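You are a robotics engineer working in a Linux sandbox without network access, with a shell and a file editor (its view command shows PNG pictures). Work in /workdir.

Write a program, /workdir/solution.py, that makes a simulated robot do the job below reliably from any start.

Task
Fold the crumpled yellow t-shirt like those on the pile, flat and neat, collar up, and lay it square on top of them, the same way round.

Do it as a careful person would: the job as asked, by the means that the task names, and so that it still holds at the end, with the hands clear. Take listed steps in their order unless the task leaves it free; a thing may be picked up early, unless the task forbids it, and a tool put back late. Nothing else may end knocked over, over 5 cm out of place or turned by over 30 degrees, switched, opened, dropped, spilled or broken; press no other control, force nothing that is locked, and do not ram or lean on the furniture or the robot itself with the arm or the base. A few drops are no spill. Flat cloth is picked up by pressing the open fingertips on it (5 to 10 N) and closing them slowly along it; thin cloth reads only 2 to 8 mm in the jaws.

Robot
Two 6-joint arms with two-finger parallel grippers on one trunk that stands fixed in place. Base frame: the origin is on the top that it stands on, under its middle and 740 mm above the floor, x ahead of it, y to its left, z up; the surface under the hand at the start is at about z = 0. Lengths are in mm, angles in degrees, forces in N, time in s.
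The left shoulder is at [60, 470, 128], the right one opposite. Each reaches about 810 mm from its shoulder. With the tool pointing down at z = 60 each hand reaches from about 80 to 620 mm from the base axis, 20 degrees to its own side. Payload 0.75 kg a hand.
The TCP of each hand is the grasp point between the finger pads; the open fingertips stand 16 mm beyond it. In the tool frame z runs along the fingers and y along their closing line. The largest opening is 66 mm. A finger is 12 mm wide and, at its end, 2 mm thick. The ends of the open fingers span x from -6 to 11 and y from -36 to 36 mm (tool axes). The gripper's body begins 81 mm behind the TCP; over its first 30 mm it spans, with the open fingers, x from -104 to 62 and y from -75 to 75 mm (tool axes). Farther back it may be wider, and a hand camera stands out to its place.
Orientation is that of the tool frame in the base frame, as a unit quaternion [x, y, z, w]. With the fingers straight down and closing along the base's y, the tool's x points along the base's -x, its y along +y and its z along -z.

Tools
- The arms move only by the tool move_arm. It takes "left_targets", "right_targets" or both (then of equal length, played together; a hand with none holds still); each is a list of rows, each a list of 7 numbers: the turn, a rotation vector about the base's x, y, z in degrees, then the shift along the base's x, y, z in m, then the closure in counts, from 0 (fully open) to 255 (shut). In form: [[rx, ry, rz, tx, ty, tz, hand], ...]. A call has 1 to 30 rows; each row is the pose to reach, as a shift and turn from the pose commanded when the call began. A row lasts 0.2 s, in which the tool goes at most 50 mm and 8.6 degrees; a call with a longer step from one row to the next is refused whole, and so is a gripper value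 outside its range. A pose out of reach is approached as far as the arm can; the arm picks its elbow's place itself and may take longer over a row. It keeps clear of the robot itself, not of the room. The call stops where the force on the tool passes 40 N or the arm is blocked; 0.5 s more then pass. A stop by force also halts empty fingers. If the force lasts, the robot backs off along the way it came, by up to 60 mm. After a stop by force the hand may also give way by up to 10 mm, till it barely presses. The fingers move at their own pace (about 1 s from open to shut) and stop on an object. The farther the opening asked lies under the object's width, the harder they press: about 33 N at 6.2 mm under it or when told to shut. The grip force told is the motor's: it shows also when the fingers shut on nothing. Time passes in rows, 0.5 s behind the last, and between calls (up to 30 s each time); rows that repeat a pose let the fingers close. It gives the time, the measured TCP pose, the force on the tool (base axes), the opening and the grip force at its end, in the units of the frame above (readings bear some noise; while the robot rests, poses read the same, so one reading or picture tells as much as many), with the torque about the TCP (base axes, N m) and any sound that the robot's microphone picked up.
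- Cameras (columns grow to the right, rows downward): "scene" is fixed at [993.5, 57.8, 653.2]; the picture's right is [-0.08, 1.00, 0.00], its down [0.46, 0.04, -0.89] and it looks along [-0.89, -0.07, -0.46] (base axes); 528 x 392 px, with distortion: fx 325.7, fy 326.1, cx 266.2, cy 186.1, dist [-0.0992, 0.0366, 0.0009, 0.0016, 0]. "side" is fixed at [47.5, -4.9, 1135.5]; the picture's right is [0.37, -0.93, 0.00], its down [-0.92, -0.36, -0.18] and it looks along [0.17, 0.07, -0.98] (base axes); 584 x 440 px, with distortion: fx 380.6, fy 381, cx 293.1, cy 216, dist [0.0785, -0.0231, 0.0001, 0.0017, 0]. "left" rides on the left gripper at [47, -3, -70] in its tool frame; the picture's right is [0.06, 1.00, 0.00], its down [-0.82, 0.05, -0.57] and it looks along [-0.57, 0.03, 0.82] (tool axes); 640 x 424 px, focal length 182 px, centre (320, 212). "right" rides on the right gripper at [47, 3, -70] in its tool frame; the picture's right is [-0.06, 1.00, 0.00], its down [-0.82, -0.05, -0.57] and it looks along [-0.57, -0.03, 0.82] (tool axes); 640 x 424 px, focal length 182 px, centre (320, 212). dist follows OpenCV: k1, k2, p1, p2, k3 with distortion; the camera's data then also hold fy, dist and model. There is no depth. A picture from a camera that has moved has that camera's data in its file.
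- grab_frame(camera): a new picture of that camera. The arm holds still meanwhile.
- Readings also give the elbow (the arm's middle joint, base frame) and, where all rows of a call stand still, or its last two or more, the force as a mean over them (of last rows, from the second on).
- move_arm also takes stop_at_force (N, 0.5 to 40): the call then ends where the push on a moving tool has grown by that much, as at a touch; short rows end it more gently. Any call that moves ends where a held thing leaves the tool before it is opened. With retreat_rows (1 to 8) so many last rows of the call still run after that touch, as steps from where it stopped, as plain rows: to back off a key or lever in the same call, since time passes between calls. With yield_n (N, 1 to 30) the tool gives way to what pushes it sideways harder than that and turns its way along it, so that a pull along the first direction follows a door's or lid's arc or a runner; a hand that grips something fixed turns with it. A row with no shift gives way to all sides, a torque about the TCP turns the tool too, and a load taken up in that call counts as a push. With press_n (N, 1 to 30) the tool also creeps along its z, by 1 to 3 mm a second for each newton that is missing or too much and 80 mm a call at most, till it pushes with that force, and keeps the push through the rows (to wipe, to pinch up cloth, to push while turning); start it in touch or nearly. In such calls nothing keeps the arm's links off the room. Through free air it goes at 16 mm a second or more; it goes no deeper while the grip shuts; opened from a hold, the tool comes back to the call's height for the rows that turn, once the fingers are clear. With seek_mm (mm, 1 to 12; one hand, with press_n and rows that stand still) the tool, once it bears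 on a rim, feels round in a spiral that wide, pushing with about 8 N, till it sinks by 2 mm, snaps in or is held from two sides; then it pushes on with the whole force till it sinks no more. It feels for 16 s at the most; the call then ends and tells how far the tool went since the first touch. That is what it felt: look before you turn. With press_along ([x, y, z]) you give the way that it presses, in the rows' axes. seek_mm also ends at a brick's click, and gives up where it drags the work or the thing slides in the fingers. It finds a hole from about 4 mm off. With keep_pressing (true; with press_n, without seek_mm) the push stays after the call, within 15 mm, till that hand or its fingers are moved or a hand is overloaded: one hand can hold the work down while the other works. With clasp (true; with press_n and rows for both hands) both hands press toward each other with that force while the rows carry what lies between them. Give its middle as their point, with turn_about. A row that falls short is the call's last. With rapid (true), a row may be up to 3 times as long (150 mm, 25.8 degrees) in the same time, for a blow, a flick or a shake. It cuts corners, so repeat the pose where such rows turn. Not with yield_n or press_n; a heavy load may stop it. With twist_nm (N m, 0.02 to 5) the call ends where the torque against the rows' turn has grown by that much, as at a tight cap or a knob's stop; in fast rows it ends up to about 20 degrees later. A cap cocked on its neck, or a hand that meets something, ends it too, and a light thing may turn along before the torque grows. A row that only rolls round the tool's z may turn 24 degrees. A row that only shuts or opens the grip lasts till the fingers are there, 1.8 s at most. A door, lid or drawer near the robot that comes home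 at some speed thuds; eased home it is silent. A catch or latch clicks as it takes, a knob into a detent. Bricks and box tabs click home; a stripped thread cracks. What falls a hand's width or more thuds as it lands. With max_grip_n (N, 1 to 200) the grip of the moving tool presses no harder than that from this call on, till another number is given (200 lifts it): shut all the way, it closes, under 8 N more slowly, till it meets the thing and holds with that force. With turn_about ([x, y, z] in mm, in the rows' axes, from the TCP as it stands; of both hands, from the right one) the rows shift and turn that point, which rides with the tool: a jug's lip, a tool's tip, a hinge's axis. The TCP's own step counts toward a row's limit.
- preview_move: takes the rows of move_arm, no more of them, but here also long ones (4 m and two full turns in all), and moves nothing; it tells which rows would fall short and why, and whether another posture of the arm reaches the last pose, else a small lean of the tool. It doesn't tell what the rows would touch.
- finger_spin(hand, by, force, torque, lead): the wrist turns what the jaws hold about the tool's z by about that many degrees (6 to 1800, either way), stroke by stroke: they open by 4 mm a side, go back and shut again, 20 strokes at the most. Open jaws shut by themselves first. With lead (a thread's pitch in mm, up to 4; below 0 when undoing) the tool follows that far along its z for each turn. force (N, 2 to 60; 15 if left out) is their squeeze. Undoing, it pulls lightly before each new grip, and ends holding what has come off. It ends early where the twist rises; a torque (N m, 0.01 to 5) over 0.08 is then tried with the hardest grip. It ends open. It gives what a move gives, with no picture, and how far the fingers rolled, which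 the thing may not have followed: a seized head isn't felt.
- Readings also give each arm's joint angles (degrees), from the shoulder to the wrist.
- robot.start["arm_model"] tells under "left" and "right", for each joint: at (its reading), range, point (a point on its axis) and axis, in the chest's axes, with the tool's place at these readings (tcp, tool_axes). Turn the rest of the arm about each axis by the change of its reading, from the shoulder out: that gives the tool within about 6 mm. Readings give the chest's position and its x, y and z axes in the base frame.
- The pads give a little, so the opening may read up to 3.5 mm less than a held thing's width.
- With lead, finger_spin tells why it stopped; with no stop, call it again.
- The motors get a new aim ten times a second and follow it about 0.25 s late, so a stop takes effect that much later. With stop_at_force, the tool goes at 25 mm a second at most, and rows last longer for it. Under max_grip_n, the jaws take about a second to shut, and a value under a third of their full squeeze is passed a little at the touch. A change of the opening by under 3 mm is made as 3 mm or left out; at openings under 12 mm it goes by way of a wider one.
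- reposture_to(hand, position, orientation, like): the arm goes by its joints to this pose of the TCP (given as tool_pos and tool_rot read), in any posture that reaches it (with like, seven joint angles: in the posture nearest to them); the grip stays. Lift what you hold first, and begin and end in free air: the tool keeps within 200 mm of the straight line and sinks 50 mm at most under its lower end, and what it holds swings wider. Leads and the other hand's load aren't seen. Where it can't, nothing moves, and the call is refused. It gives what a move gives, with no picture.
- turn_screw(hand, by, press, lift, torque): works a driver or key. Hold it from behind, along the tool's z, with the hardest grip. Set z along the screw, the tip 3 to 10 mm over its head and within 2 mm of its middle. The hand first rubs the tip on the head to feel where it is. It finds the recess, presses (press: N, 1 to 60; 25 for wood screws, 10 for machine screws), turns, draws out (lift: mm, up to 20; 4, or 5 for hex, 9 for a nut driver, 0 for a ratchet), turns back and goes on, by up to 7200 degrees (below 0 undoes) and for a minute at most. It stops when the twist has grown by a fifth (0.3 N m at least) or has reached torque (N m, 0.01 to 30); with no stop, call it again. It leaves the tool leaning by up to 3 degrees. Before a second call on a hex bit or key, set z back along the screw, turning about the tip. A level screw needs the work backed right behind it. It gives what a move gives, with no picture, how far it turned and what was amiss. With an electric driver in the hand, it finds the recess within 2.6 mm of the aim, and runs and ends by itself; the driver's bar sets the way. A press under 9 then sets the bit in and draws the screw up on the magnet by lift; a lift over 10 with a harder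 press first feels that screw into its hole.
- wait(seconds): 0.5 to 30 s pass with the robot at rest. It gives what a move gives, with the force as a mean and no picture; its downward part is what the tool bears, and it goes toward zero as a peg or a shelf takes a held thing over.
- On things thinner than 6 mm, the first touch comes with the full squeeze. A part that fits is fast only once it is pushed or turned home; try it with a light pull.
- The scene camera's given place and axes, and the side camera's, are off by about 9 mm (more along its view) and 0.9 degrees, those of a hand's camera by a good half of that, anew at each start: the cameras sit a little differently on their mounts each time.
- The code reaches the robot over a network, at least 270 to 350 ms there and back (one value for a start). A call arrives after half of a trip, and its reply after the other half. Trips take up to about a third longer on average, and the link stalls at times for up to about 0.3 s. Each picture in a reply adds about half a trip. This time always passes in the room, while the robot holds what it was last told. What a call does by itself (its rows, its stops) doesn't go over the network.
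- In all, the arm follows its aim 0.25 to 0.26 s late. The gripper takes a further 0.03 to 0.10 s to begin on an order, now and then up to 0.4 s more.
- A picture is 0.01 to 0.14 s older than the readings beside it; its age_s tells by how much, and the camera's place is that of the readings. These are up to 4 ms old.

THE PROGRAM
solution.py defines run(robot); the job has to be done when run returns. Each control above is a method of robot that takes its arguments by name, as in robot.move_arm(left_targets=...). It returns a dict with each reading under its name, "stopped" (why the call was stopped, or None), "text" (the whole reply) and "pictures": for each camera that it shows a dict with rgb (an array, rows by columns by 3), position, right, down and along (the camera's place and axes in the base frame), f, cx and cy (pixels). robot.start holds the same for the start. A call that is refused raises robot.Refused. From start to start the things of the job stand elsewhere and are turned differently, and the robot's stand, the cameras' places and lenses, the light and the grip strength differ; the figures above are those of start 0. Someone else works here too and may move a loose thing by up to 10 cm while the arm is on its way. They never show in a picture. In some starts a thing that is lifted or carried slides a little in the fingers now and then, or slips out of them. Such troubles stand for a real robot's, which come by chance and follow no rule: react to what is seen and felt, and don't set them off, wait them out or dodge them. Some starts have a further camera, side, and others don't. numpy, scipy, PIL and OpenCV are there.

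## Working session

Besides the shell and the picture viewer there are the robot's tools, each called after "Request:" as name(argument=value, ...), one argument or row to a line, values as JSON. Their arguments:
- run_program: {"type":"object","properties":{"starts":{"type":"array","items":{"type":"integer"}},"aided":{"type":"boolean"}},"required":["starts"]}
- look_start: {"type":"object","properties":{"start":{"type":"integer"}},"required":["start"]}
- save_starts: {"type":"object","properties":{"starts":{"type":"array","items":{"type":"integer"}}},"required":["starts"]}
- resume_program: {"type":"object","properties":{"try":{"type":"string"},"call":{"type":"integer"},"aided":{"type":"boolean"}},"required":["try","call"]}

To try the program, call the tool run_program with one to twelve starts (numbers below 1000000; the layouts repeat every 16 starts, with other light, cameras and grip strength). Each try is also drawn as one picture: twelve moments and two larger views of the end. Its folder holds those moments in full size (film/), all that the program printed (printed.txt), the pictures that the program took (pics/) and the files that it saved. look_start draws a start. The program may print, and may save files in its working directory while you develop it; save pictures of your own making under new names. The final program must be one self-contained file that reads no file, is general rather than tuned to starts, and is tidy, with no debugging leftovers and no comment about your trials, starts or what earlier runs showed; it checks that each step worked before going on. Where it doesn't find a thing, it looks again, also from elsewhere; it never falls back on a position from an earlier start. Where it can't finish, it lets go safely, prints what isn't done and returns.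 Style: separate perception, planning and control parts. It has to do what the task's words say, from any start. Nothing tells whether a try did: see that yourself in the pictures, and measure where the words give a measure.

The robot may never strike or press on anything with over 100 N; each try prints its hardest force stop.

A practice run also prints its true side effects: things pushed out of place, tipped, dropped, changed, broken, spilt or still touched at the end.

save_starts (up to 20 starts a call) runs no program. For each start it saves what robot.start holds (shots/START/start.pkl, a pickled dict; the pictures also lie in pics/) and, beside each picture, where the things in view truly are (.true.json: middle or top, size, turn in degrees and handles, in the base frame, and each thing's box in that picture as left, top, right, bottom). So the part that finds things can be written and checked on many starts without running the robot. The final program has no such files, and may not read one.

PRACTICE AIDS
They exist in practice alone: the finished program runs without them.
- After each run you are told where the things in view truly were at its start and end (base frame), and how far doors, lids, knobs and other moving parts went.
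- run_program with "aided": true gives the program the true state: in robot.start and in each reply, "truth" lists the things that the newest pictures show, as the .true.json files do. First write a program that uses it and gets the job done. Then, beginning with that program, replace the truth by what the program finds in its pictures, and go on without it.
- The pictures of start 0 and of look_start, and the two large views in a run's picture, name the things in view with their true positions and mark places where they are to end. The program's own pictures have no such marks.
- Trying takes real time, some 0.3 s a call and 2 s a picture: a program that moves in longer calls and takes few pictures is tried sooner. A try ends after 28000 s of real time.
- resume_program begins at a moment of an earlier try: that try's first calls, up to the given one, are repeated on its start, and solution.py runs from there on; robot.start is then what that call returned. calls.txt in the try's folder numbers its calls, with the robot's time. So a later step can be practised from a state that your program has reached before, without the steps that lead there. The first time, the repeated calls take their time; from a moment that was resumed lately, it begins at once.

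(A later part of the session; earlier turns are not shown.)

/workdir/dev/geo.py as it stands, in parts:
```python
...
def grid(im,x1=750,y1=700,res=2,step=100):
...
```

View /workdir/view/a.png

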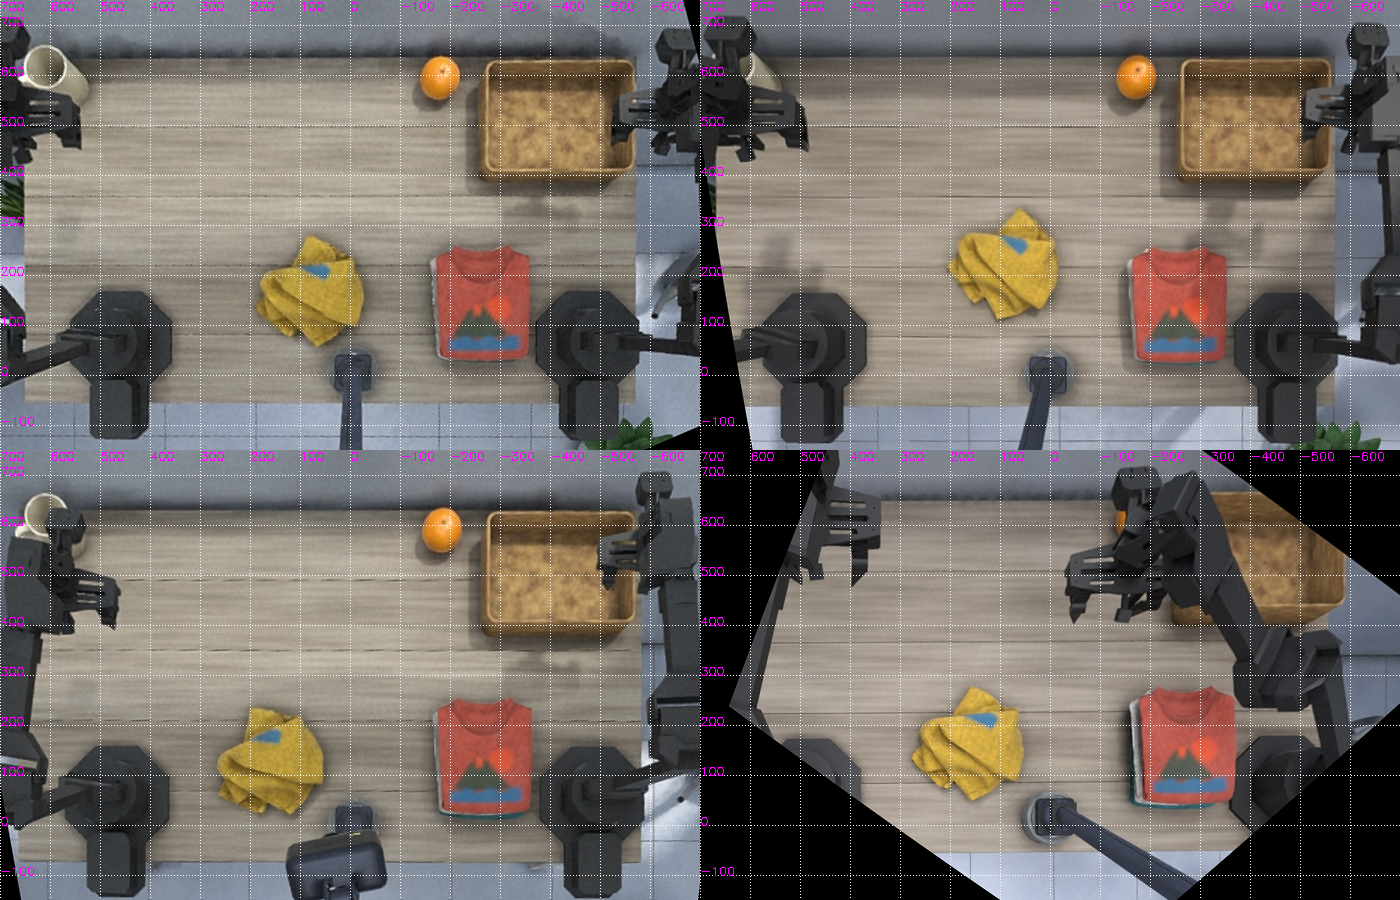

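```bash
cd /workdir; cat > dev/ctl.py <<'E'
import time, numpy as np
from scipy.spatial.transform import Rotation as R, Slerp
np.set_printoptions(precision=1, suppress=True, linewidth=200)
DOWN = R.from_quat([0, 1, 0, 0])
SH = {'left': np.array([60., 470, 128]), 'right': np.array([60., -470, 128])}
def rot(yaw, tilt=0):
    return R.from_euler('z', yaw, degrees=True) * R.from_euler('y', -tilt, degrees=True) * DOWN
def ik(h, p, r):
    m = r.as_matrix(); w = np.asarray(p, float) - 200 * m[:, 2] - SH[h]
    base = np.arctan2(w[1], w[0]); rad = np.hypot(w[0], w[1]); d = np.linalg.norm(w)
    if d > 604: return d, None
    up = np.arctan2(rad, w[2]) - np.arccos((305.9**2 + d*d - 300**2) / (2*305.9*d))
    fore = np.arctan2(rad - 305.9*np.sin(up), w[2] - 305.9*np.cos(up))
    loc = (R.from_euler('z', base) * R.from_euler('y', fore)).inv() * r * R.from_euler('z', 0)
    a, b, c = loc.as_euler('ZYZ', degrees=True)
    return d, np.array([np.degrees(base), np.degrees(up) - 11.3, np.degrees(fore - up) + 11.3, a, b, c])
def counts(w): return float(np.clip(255 * (1 - w / 66), 0, 255))
class Rig:
    def __init__(s, robot):
        s.robot = robot; s.last = robot.start
        s.p = {h: np.array(s.last[h+'_tool_pos'], float) for h in SH}
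        s.r = {h: R.from_quat(s.last[h+'_tool_rot']) for h in SH}
        s.w = {h: (66. if s.last[h+'_gripper_width'] > 60 else 0. if s.last[h+'_finger_force'] > 5 else s.last[h+'_gripper_width']) for h in SH}
        s.n = 0
    def go(s, speed=45, turn=8, tag='', **kw):
        """left=/right= lists of (pos, rot, width[, rows]); None keeps."""
        paths = {h: kw.pop(h) for h in SH if h in kw}
        rows = {h: [] for h in paths}
        cur = {h: (s.p[h], s.r[h], s.w[h]) for h in paths}
        for k in range(max(len(v) for v in paths.values())):
            nxt = {}; n = 1
            for h, v in paths.items():
                wp = v[k] if k < len(v) else (None, None, None)
                nxt[h] = tuple(c if x is None else x for c, x in zip(cur[h], wp[:3]))
                nxt[h] = (np.asarray(nxt[h][0], float),) + nxt[h][1:]
                n = max(n, np.linalg.norm(nxt[h][0]-cur[h][0])/speed, np.degrees((nxt[h][1]*cur[h][1].inv()).magnitude())/turn, wp[3] if len(wp) > 3 else 0)
            n = int(np.ceil(n - 1e-6))
            for h in paths:
                rv = (nxt[h][1]*cur[h][1].inv()).as_rotvec()
                for i in range(1, n+1):
                    t = i/n
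                    rows[h].append((cur[h][0]*(1-t)+nxt[h][0]*t, R.from_rotvec(rv*t)*cur[h][1], cur[h][2]*(1-t)+nxt[h][2]*t))
            cur = nxt
        for h in rows:
            worst = max(ik(h, p, r)[0] for p, r, w in rows[h])
            if worst > 597: print('  !! reach', h, worst)
        N = len(next(iter(rows.values())))
        for a in range(0, N, 30):
            args = {h+'_targets': [[*(r*s.r[h].inv()).as_rotvec(degrees=True), *((p-s.p[h])/1000), counts(w)] for p, r, w in v[a:a+30]] for h, v in rows.items()}
            t = time.time()
            s.last = s.robot.move_arm(**args, **kw); s.n += 1
            for h, v in rows.items(): s.p[h], s.r[h], s.w[h] = v[a:a+30][-1]
            print('#%d %s t=%.1f real=%.0f' % (s.n, tag, s.last['t'], time.time()-t), s.last['stopped'] or '')
            for h in rows:
                L = s.last
                print('    ', h, 'cmd', s.p[h], 'err', np.array(L[h+'_tool_pos'])-s.p[h], 'rot', (R.from_quat(L[h+'_tool_rot'])*s.r[h].inv()).as_rotvec(degrees=True), 'F', L[h+'_wrist_force'], 'w', L[h+'_gripper_width'])
        return s.last
    def truth(s):
        for t in s.last.get('truth', []):
            if 'yellow' in t['name']: return t
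    def pic(s, *cams):
        out = []
        for c in cams:
            r = s.robot.grab_frame(camera=c); s.n += 1
            out.append(r['pictures'][c])
            if 'truth' in r: s.last['truth'] = r['truth']
        t = s.truth()
        if t: print('   truth', t['own_corners'], t['neck'], t['lies_open'], t['top_z'])
        return out[0] if len(out) == 1 else out
E
cat > solution.py <<'E'
import sys; sys.path.insert(0, '/workdir/dev')
from ctl import *
def run(robot):
    print('begin', time.strftime('%X'))
    g = Rig(robot)
    for h in SH: print(h, ik(h, g.p[h], g.r[h]), robot.start[h+'_joint angles'])
    print(robot.preview_move(left_targets=[[0,0,0,0,0,0,0],[0,0,0,0.5,0,0,0]]))
    for (pl, pr, yl, yr, tilt, w) in [((400,300),(350,-120),0,0,0,66), ((480,200),(450,-20),-45,45,35,35)]:
        g.go(left=[((*pl,150), rot(yl,tilt), w), ((*pl,40),None,None)], right=[((*pr,150), rot(yr,tilt), w), ((*pr,40),None,None)])
        for h in SH: print(h, ik(h, g.p[h], g.r[h]), g.last[h+'_joint angles'])
        g.pic('left','right')
        for z in (22,16,10,4):
            g.go(left=[((*pl,z),None,None,2)], right=[((*pr,z),None,None,2)])
        g.pic('side')
        g.go(left=[((*pl,24),None,None,2)], right=[((*pr,24),None,None,2)])
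        r = g.go(left=[(None,None,w,3),(None,None,0,5)], right=[(None,None,w,3),(None,None,0,5)], press_n=7, press_along=[0,0,-1], tag='press')
        print(r['text'])
        g.go(left=[((*pl,150),None,w)], right=[((*pr,150),None,w)])
    print('end', time.strftime('%X'))
E
```

```text
(no output)
```

Request:
run_program(
  starts=[3,7,12,14],
)

```text
start 3: the program ran to its end; ended at 31 s after 23 calls; force stops 0; side effects: none; picture: runs/005_start3/film.png
truly, at the start (base frame, mm): yellow t-shirt middle [145.0, 144.0, 22.0], its own corners (two of the hem, then the upper outer ends) [[89.0, 143.0, 3.0], [151.0, 148.0, 2.0], [150.0, 74.0, 1.0], [150.0, 267.0, 2.0]], the middle of its top edge [201.0, 158.0, 2.0], 22% lying open; flat washing basket middle [485.0, -390.0, 38.0], turned 0.0 degrees; folded red t-shirt middle [135.0, -251.0, 52.0], turned -90.0 degrees; folded white t-shirt middle [143.0, -245.0, 31.0], turned -89.0 degrees; orange middle [575.0, -170.0, 35.0], turned -90.0 degrees; mug middle [565.0, 590.0, 48.0], turned 110.0 degrees; folded teal t-shirt middle [135.0, -253.0, 10.0], turned -91.0 degrees
truly, at the end (base frame, mm): yellow t-shirt middle [145.0, 144.0, 22.0], its own corners (two of the hem, then the upper outer ends) [[89.0, 143.0, 3.0], [151.0, 148.0, 2.0], [150.0, 74.0, 1.0], [150.0, 267.0, 2.0]], the middle of its top edge [201.0, 158.0, 2.0], 22% lying open; orange middle [575.0, -170.0, 35.0], turned -90.0 degrees; flat washing basket middle [485.0, -390.0, 38.0], turned 0.0 degrees; mug middle [565.0, 590.0, 48.0], turned 110.0 degrees; folded white t-shirt middle [143.0, -245.0, 31.0], turned -89.0 degrees; folded red t-shirt middle [135.0, -251.0, 52.0], turned -90.0 degrees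; folded teal t-shirt middle [135.0, -253.0, 10.0], turned -91.0 degrees
, 24.9, 10.7]
#15  t=21.7 real=2 
     left cmd [480. 200.  22.] err [-1.   0.8 -4.9] rot [-0.6 -0.4 -0.2] F [-4.8, 2.3, 11.1] w 35.2
     right cmd [450. -20.  22.] err [-0.6  0.4 -1.7] rot [ 0.7 -0.9  0.2] F [-7.7, -9.5, 18.3] w 35.2
#16  t=23.0 real=2 
     left cmd [480. 200.  16.] err [0.3 0.4 0.9] rot [-1.3 -0.9  0.1] F [-11.3, 7.6, 20.6] w 34.8
     right cmd [450. -20.  16.] err [0.4 1.9 4.4] rot [ 1.3 -1.3  0.2] F [-9.1, -10.1, 21.6] w 35.2
#17  t=24.2 real=2 
     left cmd [480. 200.  10.] err [ 2.1 -0.2  6.9] rot [-1.6 -1.3 -0.1] F [-16.3, 10.8, 25.7] w 34.8
     right cmd [450. -20.  10.] err [ 1.5  3.3 10.3] rot [ 1.7 -1.7  0.3] F [-10.7, -11.9, 24.5] w 35.2
#18  t=25.4 real=3 
     left cmd [480. 200.   4.] err [ 3.7 -1.2 12.4] rot [-1.9 -2.1  0. ] F [-17.3, 11.8, 29.2] w 34.6
     right cmd [450. -20.   4.] err [ 2.3  4.1 16.1] rot [ 2.  -2.1  0.4] F [-14.4, -17.0, 30.3] w 35.4
#20  t=27.2 real=2 
     left cmd [480. 200.  24.] err [ 2.1 -0.8 -7.1] rot [-0.5 -1.5 -0.9] F [5.8, -2.7, 5.6] w 35.6
     right cmd [450. -20.  24.] err [ 2.1  3.8 -3.6] rot [ 1.6 -1.7  0.4] F [1.7, 3.8, 7.9] w 35.4
#21 press t=29.9 real=4 
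     left cmd [480. 200.  24.] err [10.3 11.2 -8.2] rot [-0.7 -1.6  1.7] F [2.4, 3.1, 9.3] w 0.0
     right cmd [450. -20.  24.] err [ 3.3  0.4 -3.5] rot [ 1.5 -1.3 -0.1] F [2.4, 2.9, 6.4] w 0.0
t: 29.9
left_tool_pos: [490.3, 211.2, 15.8]
left_tool_rot: [0.352, 0.882, -0.111, 0.294]
left_wrist_force: [2.4, 3.1, 9.3]
left_mean force: [3.23, 1.15, 8.04]
left_torque: [0.0, 0.13, -0.04]
left_gripper_width: 0.0
left_finger_force: 24.7
left_joint angles: [27.5, 22.3, 0.0, 111.3, 39.8, 14.1, -52.1]
left_elbow: [210.1, 391.8, 383.1]
right_tool_pos: [453.3, -19.6, 20.5]
right_tool_rot: [-0.362, 0.877, 0.122, 0.293]
right_wrist_force: [2.4, 2.9, 6.4]
right_mean force: [1.89, 2.52, 9.12]
right_torque: [0.11, -0.09, -0.01]
right_gripper_width: 0.0
right_finger_force: 25.3
right_joint angles: [49.8, 35.5, 0.0, 86.1, -7.7, 21.7, 11.1]
right_elbow: [203.9, -300.1, 338.0]
left joints allow a turn about the tool's z of: [120.0, -230.0]
right joints allow a turn about the tool's z of: [160.0, -180.0]
chest position: [-0.1, -0.1, 128.0]
chest axes: [[1.0, 0.0, 0.0003], [0.0, 1.0, 0.0001], [-0.0003, -0.0001, 1.0]]
#22  t=31.3 real=3 
     left cmd [480. 200. 150.] err [ -6.5   3.  -34.5] rot [ 0.4  1.6 -0.2] F [0.3, -0.6, -4.5] w 34.4
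     right cmd [450. -20. 150.] err [ -2.8  -3.1 -35.2] rot [-1.3  1.4  0.2] F [0.6, 1.0, -3.6] w 34.6
end 19:51:11

start 7: the program ran to its end; ended at 31 s after 23 calls; force stops 0; side effects: none; picture: runs/005_start7/film.png
truly, at the start (base frame, mm): yellow t-shirt middle [106.0, 149.0, 22.0], its own corners (two of the hem, then the upper outer ends) [[52.0, 139.0, 3.0], [112.0, 153.0, 2.0], [123.0, 81.0, 1.0], [92.0, 271.0, 2.0]], the middle of its top edge [159.0, 171.0, 2.0], 22% lying open; flat washing basket middle [485.0, -390.0, 38.0], turned 0.0 degrees; folded red t-shirt middle [135.0, -251.0, 52.0], turned -90.0 degrees; mug middle [565.0, 590.0, 48.0], turned 110.0 degrees; folded white t-shirt middle [143.0, -245.0, 31.0], turned -89.0 degrees; orange middle [575.0, -170.0, 35.0], turned -90.0 degrees; folded teal t-shirt middle [135.0, -253.0, 10.0], turned -91.0 degrees
truly, at the end (base frame, mm): yellow t-shirt middle [106.0, 149.0, 22.0], its own corners (two of the hem, then the upper outer ends) [[52.0, 139.0, 3.0], [112.0, 153.0, 2.0], [123.0, 81.0, 1.0], [92.0, 271.0, 2.0]], the middle of its top edge [159.0, 171.0, 2.0], 22% lying open; orange middle [575.0, -170.0, 35.0], turned -90.0 degrees; flat washing basket middle [485.0, -390.0, 38.0], turned 0.0 degrees; folded red t-shirt middle [135.0, -251.0, 52.0], turned -90.0 degrees; folded white t-shirt middle [143.0, -245.0, 31.0], turned -89.0 degrees; mug middle [565.0, 590.0, 48.0], turned 110.0 degrees; folded teal t-shirt middle [135.0, -253.0, 10.0], turned -91.0 degrees
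 0.0, 85.7, -6.8, 25.5, 10.1]
#15  t=20.9 real=2 
     left cmd [480. 200.  22.] err [-0.2 -0.1 -0.9] rot [-1.3 -0.4 -0.2] F [-10.8, 6.8, 18.2] w 34.3
     right cmd [450. -20.  22.] err [-0.6 -1.1 -5. ] rot [ 0.3 -0.5  0.2] F [-1.1, -0.9, 7.2] w 34.6
#16  t=22.3 real=2 
     left cmd [480. 200.  16.] err [ 1.6 -0.7  4.8] rot [-1.7 -1.2 -0.1] F [-14.7, 9.7, 24.3] w 34.0
     right cmd [450. -20.  16.] err [ 0.1 -0.5  1. ] rot [ 0.7 -0.8  0.1] F [-5.4, -4.2, 12.3] w 34.6
#17  t=23.5 real=2 
     left cmd [480. 200.  10.] err [ 3.3 -0.6 10.8] rot [-2.  -1.6 -0.2] F [-18.2, 15.3, 31.2] w 35.6
     right cmd [450. -20.  10.] err [1.3 0.9 7. ] rot [ 1.1 -1.2  0.2] F [-8.1, -8.8, 17.3] w 34.6
#18  t=25.2 real=3 
     left cmd [480. 200.   4.] err [ 4.9 -1.5 17.1] rot [-2.4 -2.  -0.2] F [-2.4, 1.7, 6.2] w 34.6
     right cmd [450. -20.   4.] err [ 2.4  1.8 14.1] rot [ 1.3 -1.7  0. ] F [-0.9, -1.2, 1.9] w 34.6
#20  t=26.9 real=3 
     left cmd [480. 200.  24.] err [0.3 0.8 0.9] rot [-1.5 -0.6 -0.1] F [1.3, -0.3, -4.7] w 35.0
     right cmd [450. -20.  24.] err [-1.4 -0.8 -6.8] rot [ 0.2 -0.5  0.3] F [0.7, 1.4, -4.6] w 34.6
#21 press t=29.9 real=4 
     left cmd [480. 200.  24.] err [ 5.4 -1.3  0. ] rot [-2.1 -2.2 -0.2] F [1.1, 0.2, 2.1] w 0.0
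     right cmd [450. -20.  24.] err [ 0.9  2.3 -3.7] rot [ 1.2 -1.1  0.4] F [-0.5, -1.5, 2.4] w 0.0
t: 29.9
left_tool_pos: [485.4, 198.7, 24.0]
left_tool_rot: [0.363, 0.873, -0.125, 0.301]
left_wrist_force: [1.1, 0.2, 2.1]
left_mean force: [-0.09, -0.12, 0.98]
left_torque: [0.0, 0.08, -0.11]
left_gripper_width: 0.0
left_finger_force: 19.3
left_joint angles: [28.5, 21.5, 0.0, 111.3, 45.3, 14.5, -57.8]
left_elbow: [205.2, 391.1, 385.1]
right_tool_pos: [450.9, -17.7, 20.3]
right_tool_rot: [-0.366, 0.876, 0.122, 0.29]
right_wrist_force: [-0.5, -1.5, 2.4]
right_mean force: [0.92, 1.05, -0.42]
right_torque: [-0.12, 0.14, -0.07]
right_gripper_width: 0.0
right_finger_force: 19.2
right_joint angles: [50.1, 35.6, 0.0, 86.0, -7.6, 22.0, 10.8]
right_elbow: [202.9, -299.0, 336.9]
left joints allow a turn about the tool's z of: [120.0, -230.0]
right joints allow a turn about the tool's z of: [160.0, -180.0]
chest position: [-0.0, 0.0, 127.8]
chest axes: [[1.0, 0.0, 0.0], [0.0, 1.0, 0.0], [0.0, 0.0, 1.0]]
#22  t=31.2 real=2 
     left cmd [480. 200. 150.] err [  3.   -0.6 -15.8] rot [-1.5 -0.5 -0.3] F [0.7, -1.2, -4.0] w 35.3
     right cmd [450. -20. 150.] err [  1.6   3.  -23.7] rot [ 0.1 -0.4  0.3] F [0.7, 1.6, -2.6] w 35.3
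end 19:51:09

start 12: the program ran to its end; ended at 33 s after 23 calls; force stops 1, the hardest at 46 N; side effects: none; picture: runs/005_start12/film.png
truly, at the start (base frame, mm): yellow t-shirt middle [122.0, 145.0, 22.0], its own corners (two of the hem, then the upper outer ends) [[72.0, 121.0, 3.0], [126.0, 151.0, 2.0], [156.0, 83.0, 1.0], [76.0, 259.0, 2.0]], the middle of its top edge [167.0, 181.0, 2.0], 22% lying open; flat washing basket middle [485.0, -390.0, 38.0], turned 0.0 degrees; folded red t-shirt middle [135.0, -251.0, 52.0], turned -90.0 degrees; folded white t-shirt middle [143.0, -245.0, 31.0], turned -89.0 degrees; orange middle [575.0, -170.0, 35.0], turned -90.0 degrees; folded teal t-shirt middle [135.0, -253.0, 10.0], turned -91.0 degrees; mug middle [565.0, 590.0, 48.0], turned 110.0 degrees
truly, at the end (base frame, mm): yellow t-shirt middle [122.0, 145.0, 22.0], its own corners (two of the hem, then the upper outer ends) [[72.0, 121.0, 3.0], [126.0, 151.0, 2.0], [156.0, 83.0, 1.0], [76.0, 259.0, 2.0]], the middle of its top edge [167.0, 181.0, 2.0], 22% lying open; orange middle [575.0, -170.0, 35.0], turned -90.0 degrees; flat washing basket middle [485.0, -390.0, 38.0], turned 0.0 degrees; folded white t-shirt middle [143.0, -245.0, 31.0], turned -89.0 degrees; folded red t-shirt middle [135.0, -251.0, 52.0], turned -90.0 degrees; mug middle [565.0, 590.0, 48.0], turned 110.0 degrees; folded teal t-shirt middle [135.0, -253.0, 10.0], turned -91.0 degrees
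 0.6 -0.9  0.1] F [-9.0, -11.8, 18.0] w 35.0
#16  t=23.6 real=3 stopped in row 2 (left hand): the force on the tool passed its limit at 46 N (the readings are from after the stop); the commanded pose is now the measured one
     left cmd [480. 200.  16.] err [-2.6 -0.5  3.9] rot [-1.2 -0.5 -0.3] F [-1.4, 0.5, 4.0] w 34.6
     right cmd [450. -20.  16.] err [-0.5  0.1  2.7] rot [ 1.  -1.4  0.4] F [-3.2, -4.2, 4.4] w 35.3
#17  t=24.9 real=2 
     left cmd [480. 200.  10.] err [-1.1 -1.7 10. ] rot [-1.4 -1.2 -0.8] F [-4.8, 5.1, 8.8] w 34.6
     right cmd [450. -20.  10.] err [0.5 1.5 8.7] rot [ 1.3 -1.9  0.4] F [-2.3, -3.0, 4.9] w 35.3
#18  t=26.2 real=4 
     left cmd [480. 200.   4.] err [-0.4 -2.  15.7] rot [-1.8 -1.5 -1.1] F [-10.8, 9.9, 17.6] w 35.0
     right cmd [450. -20.   4.] err [ 1.2  2.4 14.6] rot [ 1.6 -2.   0.5] F [-4.2, -4.5, 9.0] w 35.3
#20  t=28.0 real=2 
     left cmd [480. 200.  24.] err [-3.2 -0.2 -4. ] rot [-0.9 -0.1 -0.4] F [1.7, -2.5, -3.6] w 34.6
     right cmd [450. -20.  24.] err [-0.7 -0.3 -5.1] rot [ 0.7 -1.   0.1] F [2.6, 3.0, -2.3] w 35.3
#21 press t=31.4 real=5 
     left cmd [480. 200.  24.] err [-4.7 -7.9 -4.7] rot [-1.7 -0.9 -1.3] F [-2.8, 0.7, 4.5] w 0.0
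     right cmd [450. -20.  24.] err [-2.1  4.8 -6.2] rot [ 1.5 -1.9  0.6] F [-7.3, -6.4, 11.8] w 0.0
t: 31.4
left_tool_pos: [475.3, 192.1, 19.3]
left_tool_rot: [0.372, 0.873, -0.128, 0.289]
left_wrist_force: [-2.8, 0.7, 4.5]
left_mean force: [-2.54, 1.07, 4.88]
left_torque: [-0.11, 0.3, -0.07]
left_gripper_width: 0.0
left_finger_force: 25.0
left_joint angles: [29.7, 21.6, 0.0, 111.8, 43.1, 15.1, -55.3]
left_elbow: [204.0, 388.2, 385.0]
right_tool_pos: [447.9, -15.2, 17.8]
right_tool_rot: [-0.368, 0.873, 0.122, 0.297]
right_wrist_force: [-7.3, -6.4, 11.8]
right_mean force: [-0.46, -0.41, 3.58]
right_torque: [-0.13, 0.17, -0.03]
right_gripper_width: 0.0
right_finger_force: 26.0
right_joint angles: [50.7, 35.6, 0.0, 86.7, -9.6, 20.6, 12.8]
right_elbow: [201.0, -297.0, 337.1]
left joints allow a turn about the tool's z of: [120.0, -230.0]
right joints allow a turn about the tool's z of: [160.0, -190.0]
chest position: [-0.1, 0.0, 128.1]
chest axes: [[1.0, 0.0, 0.0002], [0.0, 1.0, 0.0], [-0.0002, 0.0, 1.0]]
stops so far: 1, the hardest at 46 N
#22  t=32.9 real=3 
     left cmd [480. 200. 150.] err [  0.   -1.2 -21.9] rot [-0.7  0.3 -0.7] F [0.7, -0.2, -4.4] w 34.6
     right cmd [450. -20. 150.] err [ -0.4   0.6 -32.3] rot [-0.1 -0.4  0.3] F [1.0, 1.7, -3.4] w 34.6
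end 19:51:12

start 14: the program ran to its end; ended at 33 s after 23 calls; force stops 1, the hardest at 42 N; side effects: none; picture: runs/005_start14/film.png
truly, at the start (base frame, mm): yellow t-shirt middle [118.0, 154.0, 22.0], its own corners (two of the hem, then the upper outer ends) [[67.0, 133.0, 3.0], [123.0, 159.0, 2.0], [148.0, 90.0, 1.0], [79.0, 270.0, 2.0]], the middle of its top edge [166.0, 187.0, 2.0], 22% lying open; flat washing basket middle [485.0, -390.0, 38.0], turned 0.0 degrees; folded red t-shirt middle [135.0, -251.0, 52.0], turned -90.0 degrees; folded white t-shirt middle [143.0, -245.0, 31.0], turned -89.0 degrees; orange middle [575.0, -170.0, 35.0], turned -90.0 degrees; folded teal t-shirt middle [135.0, -253.0, 10.0], turned -91.0 degrees; mug middle [565.0, 590.0, 48.0], turned 110.0 degrees
truly, at the end (base frame, mm): yellow t-shirt middle [118.0, 154.0, 22.0], its own corners (two of the hem, then the upper outer ends) [[67.0, 133.0, 3.0], [123.0, 159.0, 2.0], [148.0, 90.0, 1.0], [79.0, 270.0, 2.0]], the middle of its top edge [166.0, 187.0, 2.0], 22% lying open; orange middle [575.0, -170.0, 35.0], turned -90.0 degrees; flat washing basket middle [485.0, -390.0, 38.0], turned 0.0 degrees; folded red t-shirt middle [135.0, -251.0, 52.0], turned -90.0 degrees; folded white t-shirt middle [143.0, -245.0, 31.0], turned -89.0 degrees; mug middle [565.0, 590.0, 48.0], turned 110.0 degrees; folded teal t-shirt middle [135.0, -253.0, 10.0], turned -91.0 degrees
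1.7 -0.1 -3.5] rot [ 0.7 -0.7 -0. ] F [-3.0, -3.9, 11.4] w 34.5
#16  t=22.9 real=2 
     left cmd [480. 200.  16.] err [-0.4 -2.4  1.9] rot [-1.2 -0.6 -0.4] F [-9.9, 7.3, 19.0] w 35.0
     right cmd [450. -20.  16.] err [2.5 1.5 2.1] rot [ 1.2 -1.1  0.1] F [-5.8, -5.3, 15.3] w 34.5
#17  t=24.3 real=2 
     left cmd [480. 200.  10.] err [ 1.1 -3.1  7.9] rot [-1.7 -1.2 -0.2] F [-14.2, 10.5, 24.4] w 35.0
     right cmd [450. -20.  10.] err [3.5 2.7 8.2] rot [ 1.7 -1.4  0.1] F [-7.8, -9.4, 20.6] w 34.3
#18  t=25.8 real=2 stopped in row 2 (left hand): the force on the tool passed its limit at 42 N (the readings are from after the stop); the commanded pose is now the measured one
     left cmd [480. 200.   4.] err [ 2.5 -4.3 14.5] rot [-2.  -1.9 -0.6] F [1.9, -1.0, 1.1] w 34.5
     right cmd [450. -20.   4.] err [ 4.1  3.6 14.2] rot [ 2.  -1.7 -0.1] F [-1.7, -2.7, 1.0] w 34.5
#20  t=27.9 real=3 
     left cmd [480. 200.  24.] err [ 0.4 -2.2  3.4] rot [-1.4 -0.9 -0.1] F [0.9, -0.9, -4.6] w 34.5
     right cmd [450. -20.  24.] err [1.7 1.1 1.1] rot [ 0.8 -0.6  0. ] F [1.8, 2.9, -4.4] w 34.5
#21 press t=31.3 real=6 
     left cmd [480. 200.  24.] err [ 4.4 -5.7 -6. ] rot [-2.2 -2.2 -0.6] F [0.5, -0.7, 3.0] w 0.0
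     right cmd [450. -20.  24.] err [ 6.1  5.5 -2.3] rot [ 2.7 -1.9 -0.2] F [0.8, 0.6, 2.3] w 0.0
t: 31.3
left_tool_pos: [484.4, 194.3, 18.0]
left_tool_rot: [0.366, 0.871, -0.126, 0.301]
left_wrist_force: [0.5, -0.7, 3.0]
left_mean force: [0.38, -0.12, 1.66]
left_torque: [0.02, 0.17, -0.13]
left_gripper_width: 0.0
left_finger_force: 18.3
left_joint angles: [29.0, 22.5, 0.0, 111.2, 47.2, 13.8, -59.6]
left_elbow: [207.9, 387.9, 381.9]
right_tool_pos: [456.1, -14.5, 21.7]
right_tool_rot: [-0.359, 0.874, 0.129, 0.301]
right_wrist_force: [0.8, 0.6, 2.3]
right_mean force: [0.84, 1.25, 1.01]
right_torque: [-0.11, 0.08, 0.0]
right_gripper_width: 0.0
right_finger_force: 18.8
right_joint angles: [49.9, 36.1, 0.0, 85.4, -7.8, 20.6, 11.5]
right_elbow: [205.0, -298.2, 334.9]
left joints allow a turn about the tool's z of: [110.0, -240.0]
right joints allow a turn about the tool's z of: [160.0, -190.0]
chest position: [-0.1, 0.2, 128.1]
chest axes: [[1.0, 0.0, 0.0], [0.0, 1.0, 0.0], [0.0, 0.0, 1.0]]
stops so far: 1, the hardest at 42 N
#22  t=32.8 real=3 
     left cmd [480. 200. 150.] err [  1.3  -3.9 -23.3] rot [-1.7 -0.8 -0.2] F [0.9, -0.6, -3.2] w 35.0
     right cmd [450. -20. 150.] err [  6.1   3.9 -26.3] rot [ 0.9 -0.7  0. ] F [0.8, 0.4, -4.0] w 34.5
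end 19:51:11
```

```bash
cd /workdir; grep -H -E "^(begin|end)" runs/*/printed.txt; cat runs/*start3/printed.txt | grep -v -E "^(chest|left_|right_)"
```

```text
runs/005_start12/printed.txt:begin 19:50:13
runs/005_start12/printed.txt:end 19:51:12
runs/005_start14/printed.txt:begin 19:50:13
runs/005_start14/printed.txt:end 19:51:11
runs/005_start3/printed.txt:begin 19:50:16
runs/005_start3/printed.txt:end 19:51:11
runs/005_start7/printed.txt:begin 19:50:14
runs/005_start7/printed.txt:end 19:51:09
begin 19:50:16
left (np.float64(451.0205635798953), array([-15.8, -14.3,  95.1,   0. , 100. , -15.7])) [15.7, -14.2, 0.0, 95.1, 0.1, 100.0, 15.6]
right (np.float64(435.8828494606687), array([ 0.1, -3.9, 99.3,  0. , 85.4, -0.1])) [0.1, -3.7, 0.0, 99.2, 0.0, 85.4, -0.2]
{'stopped': None, 'text': 'left hand would fall short: row 2 (row 2: joint 5 at its end (1 is at the shoulder); short by 280.0 mm and 0.0 degrees; no clear posture reaches the last pose from here)', 'left hand would fall short': 'row 2 (row 2: joint 5 at its end (1 is at the shoulder); short by 280.0 mm and 0.0 degrees; no clear posture reaches the last pose from here)', 'pictures': {}}
#1  t=3.4 real=4 
     left cmd [400. 300.  40.] err [ 1.  -0.7  4.4] rot [-0.2 -0.3 -0.1] F [1.6, 0.0, 3.2] w 66.0
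     right cmd [ 350. -120.   40.] err [ 2.2 -4.2  3.1] rot [-0.2 -0.2  0. ] F [0.4, 0.8, 3.0] w 66.0
left (np.float64(396.2877742247419), array([-26.6,  13.8, 109.6,   0. ,  56.6, -26.6])) [26.6, 13.4, 0.0, 109.3, 0.0, 56.9, 26.4]
right (np.float64(468.12818757259214), array([50.4, 25.9, 90.1,  0. , 64. , 50.4])) [49.9, 25.5, 0.0, 90.3, -0.3, 64.2, 50.0]
#4  t=5.9 real=2 
     left cmd [400. 300.  22.] err [ 0.2 -0.3  4.1] rot [-0.2 -0.5 -0.2] F [1.2, -1.6, 2.5] w 66.0
     right cmd [ 350. -120.   22.] err [ 3.4 -2.7  3.2] rot [-0.2 -0.3 -0.1] F [1.5, 0.6, 2.7] w 66.0
#5  t=7.1 real=2 
     left cmd [400. 300.  16.] err [-0.3 -0.1  2.8] rot [-0.3 -0.5 -0.2] F [0.9, -0.6, 3.4] w 66.0
     right cmd [ 350. -120.   16.] err [ 1.6 -2.6  3.6] rot [-0.5 -0.3 -0.1] F [2.1, 1.8, 2.5] w 66.0
#6  t=8.4 real=1 
     left cmd [400. 300.  10.] err [-0.3  0.   7.1] rot [-0.2 -0.6  0.2] F [0.1, -0.1, 14.9] w 66.0
     right cmd [ 350. -120.   10.] err [ 1.3 -2.4  7.2] rot [-0.2 -0.5  0.2] F [-0.4, -1.2, 12.4] w 65.2
#7  t=9.6 real=2 
     left cmd [400. 300.   4.] err [ 0.2 -0.2 12.8] rot [-0.2 -0.9  1.3] F [-7.6, 2.7, 28.0] w 66.0
     right cmd [ 350. -120.    4.] err [ 1.5 -2.1 12.9] rot [ 0.  -0.7  0.7] F [-2.9, -5.0, 21.1] w 64.6
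#9  t=11.4 real=2 
     left cmd [400. 300.  24.] err [-5.4  2.4 -6.8] rot [ 0.5  0.7 -0.1] F [0.6, -1.2, -3.2] w 66.0
     right cmd [ 350. -120.   24.] err [-1.4 -5.7 -6.1] rot [-1.1  0.2 -0.3] F [-1.0, -1.2, -3.0] w 66.0
#10 press t=14.8 real=5 
     left cmd [400. 300.  24.] err [-1.9  2.7 -8.8] rot [-0.1 -0.2  0.1] F [-1.2, 0.9, 6.6] w 0.0
     right cmd [ 350. -120.   24.] err [-0.5  4.6 -7.4] rot [ 0.7 -1.3  0. ] F [1.9, 5.4, 8.9] w 0.0
t: 14.8
left joints allow a turn about the tool's z of: [200.0, -140.0]
right joints allow a turn about the tool's z of: [120.0, -220.0]
#11  t=16.4 real=2 
     left cmd [400. 300. 150.] err [ -3.8   2.3 -22.3] rot [0.6 1.1 0. ] F [0.3, 0.2, -3.8] w 66.0
     right cmd [ 350. -120.  150.] err [  0.5  -5.  -24.6] rot [-1.7  0.5  0.2] F [0.1, 0.0, -4.1] w 66.0
#12  t=19.4 real=4 
     left cmd [480. 200.  40.] err [-4.1  1.9 -8.8] rot [-0.   0.2 -0.5] F [0.7, -0.3, 2.9] w 35.2
     right cmd [450. -20.  40.] err [ -2.   -2.4 -14.3] rot [-0.1 -0.2  0.1] F [1.9, 0.6, 3.1] w 35.4
left (np.float64(395.3097856661016), array([-29.1,  19. , 109.9, -28.3,  19.3,  40. ])) [29.0, 19.6, 0.0, 111.0, 32.0, 18.3, -44.4]
right (np.float64(487.0677975220912), array([50.1, 33.7, 84.3, -6.3, 27.3,  9.8])) [50.1, 34.6, 0.0, 85.8, -7.4, 24.9, 10.7]
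#15  t=21.7 real=2 
     left cmd [480. 200.  22.] err [-1.   0.8 -4.9] rot [-0.6 -0.4 -0.2] F [-4.8, 2.3, 11.1] w 35.2
     right cmd [450. -20.  22.] err [-0.6  0.4 -1.7] rot [ 0.7 -0.9  0.2] F [-7.7, -9.5, 18.3] w 35.2
#16  t=23.0 real=2 
     left cmd [480. 200.  16.] err [0.3 0.4 0.9] rot [-1.3 -0.9  0.1] F [-11.3, 7.6, 20.6] w 34.8
     right cmd [450. -20.  16.] err [0.4 1.9 4.4] rot [ 1.3 -1.3  0.2] F [-9.1, -10.1, 21.6] w 35.2
#17  t=24.2 real=2 
     left cmd [480. 200.  10.] err [ 2.1 -0.2  6.9] rot [-1.6 -1.3 -0.1] F [-16.3, 10.8, 25.7] w 34.8
     right cmd [450. -20.  10.] err [ 1.5  3.3 10.3] rot [ 1.7 -1.7  0.3] F [-10.7, -11.9, 24.5] w 35.2
#18  t=25.4 real=3 
     left cmd [480. 200.   4.] err [ 3.7 -1.2 12.4] rot [-1.9 -2.1  0. ] F [-17.3, 11.8, 29.2] w 34.6
     right cmd [450. -20.   4.] err [ 2.3  4.1 16.1] rot [ 2.  -2.1  0.4] F [-14.4, -17.0, 30.3] w 35.4
#20  t=27.2 real=2 
     left cmd [480. 200.  24.] err [ 2.1 -0.8 -7.1] rot [-0.5 -1.5 -0.9] F [5.8, -2.7, 5.6] w 35.6
     right cmd [450. -20.  24.] err [ 2.1  3.8 -3.6] rot [ 1.6 -1.7  0.4] F [1.7, 3.8, 7.9] w 35.4
#21 press t=29.9 real=4 
     left cmd [480. 200.  24.] err [10.3 11.2 -8.2] rot [-0.7 -1.6  1.7] F [2.4, 3.1, 9.3] w 0.0
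     right cmd [450. -20.  24.] err [ 3.3  0.4 -3.5] rot [ 1.5 -1.3 -0.1] F [2.4, 2.9, 6.4] w 0.0
t: 29.9
left joints allow a turn about the tool's z of: [120.0, -230.0]
right joints allow a turn about the tool's z of: [160.0, -180.0]
#22  t=31.3 real=3 
     left cmd [480. 200. 150.] err [ -6.5   3.  -34.5] rot [ 0.4  1.6 -0.2] F [0.3, -0.6, -4.5] w 34.4
     right cmd [450. -20. 150.] err [ -2.8  -3.1 -35.2] rot [-1.3  1.4  0.2] F [0.6, 1.0, -3.6] w 34.6
end 19:51:11
```

```bash
cd /workdir; cat > dev/exp.py <<'E'
import os, sys, builtins, cv2
from ctl import *
import ctl, geo
LOG = open('log.txt', 'w', buffering=1)
_p = builtins.print
def print(*a, **k): _p(*a, **k, file=LOG)
ctl.print = print
START = int(''.join(c for c in os.getcwd().split('start')[-1].split('_')[0] if c.isdigit()))
OTHER = {'left': 'right', 'right': 'left'}
SGN = {'left': 1, 'right': -1}
PARK = {'left': (330, 520, 230), 'right': (330, -520, 230)}
def radial(h, p): return np.degrees(np.arctan2(p[1]-SH[h][1], p[0]-SH[h][0]))
def pose(h, p, yaw=None, lim=580, least=0):
    if yaw is None: yaw = radial(h, p)
    for t in range(least, 100, 2):
        d, q = ik(h, p, rot(yaw, t))
        if d <= lim and q is not None and abs(q[4]) < 120: return rot(yaw, t)
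    print('  no pose', h, p, yaw); return rot(yaw, 90)
def wp(h, p, w=None, yaw=None, **k): return (p, pose(h, p, yaw, **k), w)
def line(h, a, b, n, **k): return [wp(h, np.array(a)*(1-t)+np.array(b)*t, **k) for t in np.linspace(0, 1, n+1)[1:]]
def contact(r):
    m = r.as_matrix(); return -16*m[2,2] + max(-11*m[2,0], 6*m[2,0])
def near_yaw(h, p, heading):
    """yaw equal to heading mod 180, nearest to the radial direction"""
    r = radial(h, p); return r + (heading - r + 90) % 180 - 90
def pinch(g, spec, width=66, thick=3, depth=4, above=110):
    a, b, c = {}, {}, {}
    for h, (xy, yaw) in spec.items():
        r = pose(h, (*xy, above), yaw); m = r.as_matrix()
        xy = np.array(xy) - 14*m[:2,2]
        z = contact(r) + thick - depth
        a[h] = [((*xy, above), r, width), ((*xy, z+22), r, width), ((*xy, z), r, width, 3)]
        b[h] = [(None, None, 0, 6)]
    g.go(**a, tag='down'); return g.go(**b, tag='shut')
def park(g, *hs):
    g.go(**{h: [(g.p[h]*[1,1,0]+[0,0,max(120, g.p[h][2])], None, None), (PARK[h], rot(0), 66)] for h in hs}, tag='park')
def mask(im):
    hsv = cv2.cvtColor(cv2.GaussianBlur(im, (3,3), 0), cv2.COLOR_RGB2HSV_FULL).astype(int)
    f = im.astype(float)
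    m = ((hsv[...,1] > 125) & (hsv[...,0] > 25) & (hsv[...,0] < 42) & (hsv[...,2] > 50))
    m = cv2.morphologyEx(m.astype(np.uint8), cv2.MORPH_OPEN, np.ones((3,3)))
    m[:190, 470:] = 0
    n, lab, st, _ = cv2.connectedComponentsWithStats(m)
    m = (lab == 1+np.argmax(st[1:,4])).astype(np.uint8)
    cs, _ = cv2.findContours(m, cv2.RETR_EXTERNAL, cv2.CHAIN_APPROX_NONE)
    cv2.drawContours(m, cs, -1, 1, -1); return m
def pts(m):
    r, c = np.nonzero(m); return np.stack([750-2*r, 700-2*c], 1).astype(float)
def look(g, name, *more):
    ps = g.pic('side', *more); p = ps[0] if more else ps
    im = geo.top(p, z=5); v = geo.grid(im); t = g.truth()
    if t:
        for k, q in zip(['H1','H2','S1','S2','N'], t['own_corners']+[t['neck']]):
            u = (int((700-q[1])/2), int((750-q[0])/2)); cv2.circle(v, u, 3, (255,0,0), -1); cv2.putText(v, k, u, 0, .5, (0,0,255), 1)
    cv2.imwrite(f'v{g.n:03d}_{name}.png', v[..., ::-1])
    return pts(mask(im))
def tip(P, q, inset=18):
    q = np.array(q[:2], float); c = P[np.linalg.norm(P-q, axis=1) < 60].mean(0); d = (c-q)/np.linalg.norm(c-q)
    return q+inset*d, np.degrees(np.arctan2(d[1], d[0]))
E
cat > solution.py <<'E'
import sys; sys.path.insert(0, '/workdir/dev')
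from exp import *
def run(robot):
    g = Rig(robot); L, Rt = 'left', 'right'
    V = START % 4
    park(g, L, Rt)
    P = look(g, 'heap')
    xy, hd = tip(P, g.truth()['own_corners'][3])
    pinch(g, {L: (xy, near_yaw(L, xy, hd))})
    g.go(left=[wp(L, (*xy, 150), yaw=near_yaw(L, xy, hd)), wp(L, (250, 120, 350)), wp(L, (330, 0, 500)), wp(L,(330,-20,610))], tag='lift')
    g.pic('scene', 'side', 'right')
    g.go(left=[wp(L, (330,-40,560)), wp(L,(330,100,380)), wp(L,(340,280,180)), wp(L,(350,450,70), yaw=-30)], tag='line')
    P = look(g, 'line', 'scene')
    oc = np.array(g.truth()['own_corners'])
    print('dist from S2', np.linalg.norm(oc-oc[3], axis=1))
    k = [2, 0, 2, 0][V]
    xy, hd = tip(P, oc[k])
    pinch(g, {Rt: (xy, near_yaw(Rt, xy, hd))})
    g.go(right=[wp(Rt, (*xy, 120), yaw=near_yaw(Rt, xy, hd)), wp(Rt, (400, -100, 460))], left=[wp(L,(350,400,150)), wp(L, (400, 300, 460))], tag='lift2')
    g.pic('scene')
    for d in (440, 480, 510, 540, 570):
        r = g.go(right=[wp(Rt, (400, 100-d/2, 460))], left=[wp(L, (400, 100+d/2, 460))], tag='stretch')
        oc = np.array(g.truth()['own_corners']); print('   sep', d, np.linalg.norm(oc[3]-oc[k]))
        if r['right_wrist_force'][1]-r['left_wrist_force'][1] > 16: break
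    g.pic('scene', 'side')
    d -= 15
    path = [(550, 440), (400, 270), (250, 120), (190,50)] if V < 2 else [(150,440),(300,270),(450,120),(540,50)]
    g.go(right=[wp(Rt, (x, 110-d/2, z+(40 if z < 100 else 0))) for x, z in path], left=[wp(L, (x, 110+d/2, z)) for x, z in path], tag='drape')
    g.go(left=[(None,None,66,3)], right=[(None,None,66,3)])
    park(g, L, Rt)
    look(g, 'laid', 'scene')
E
```

```text
(no output)
```

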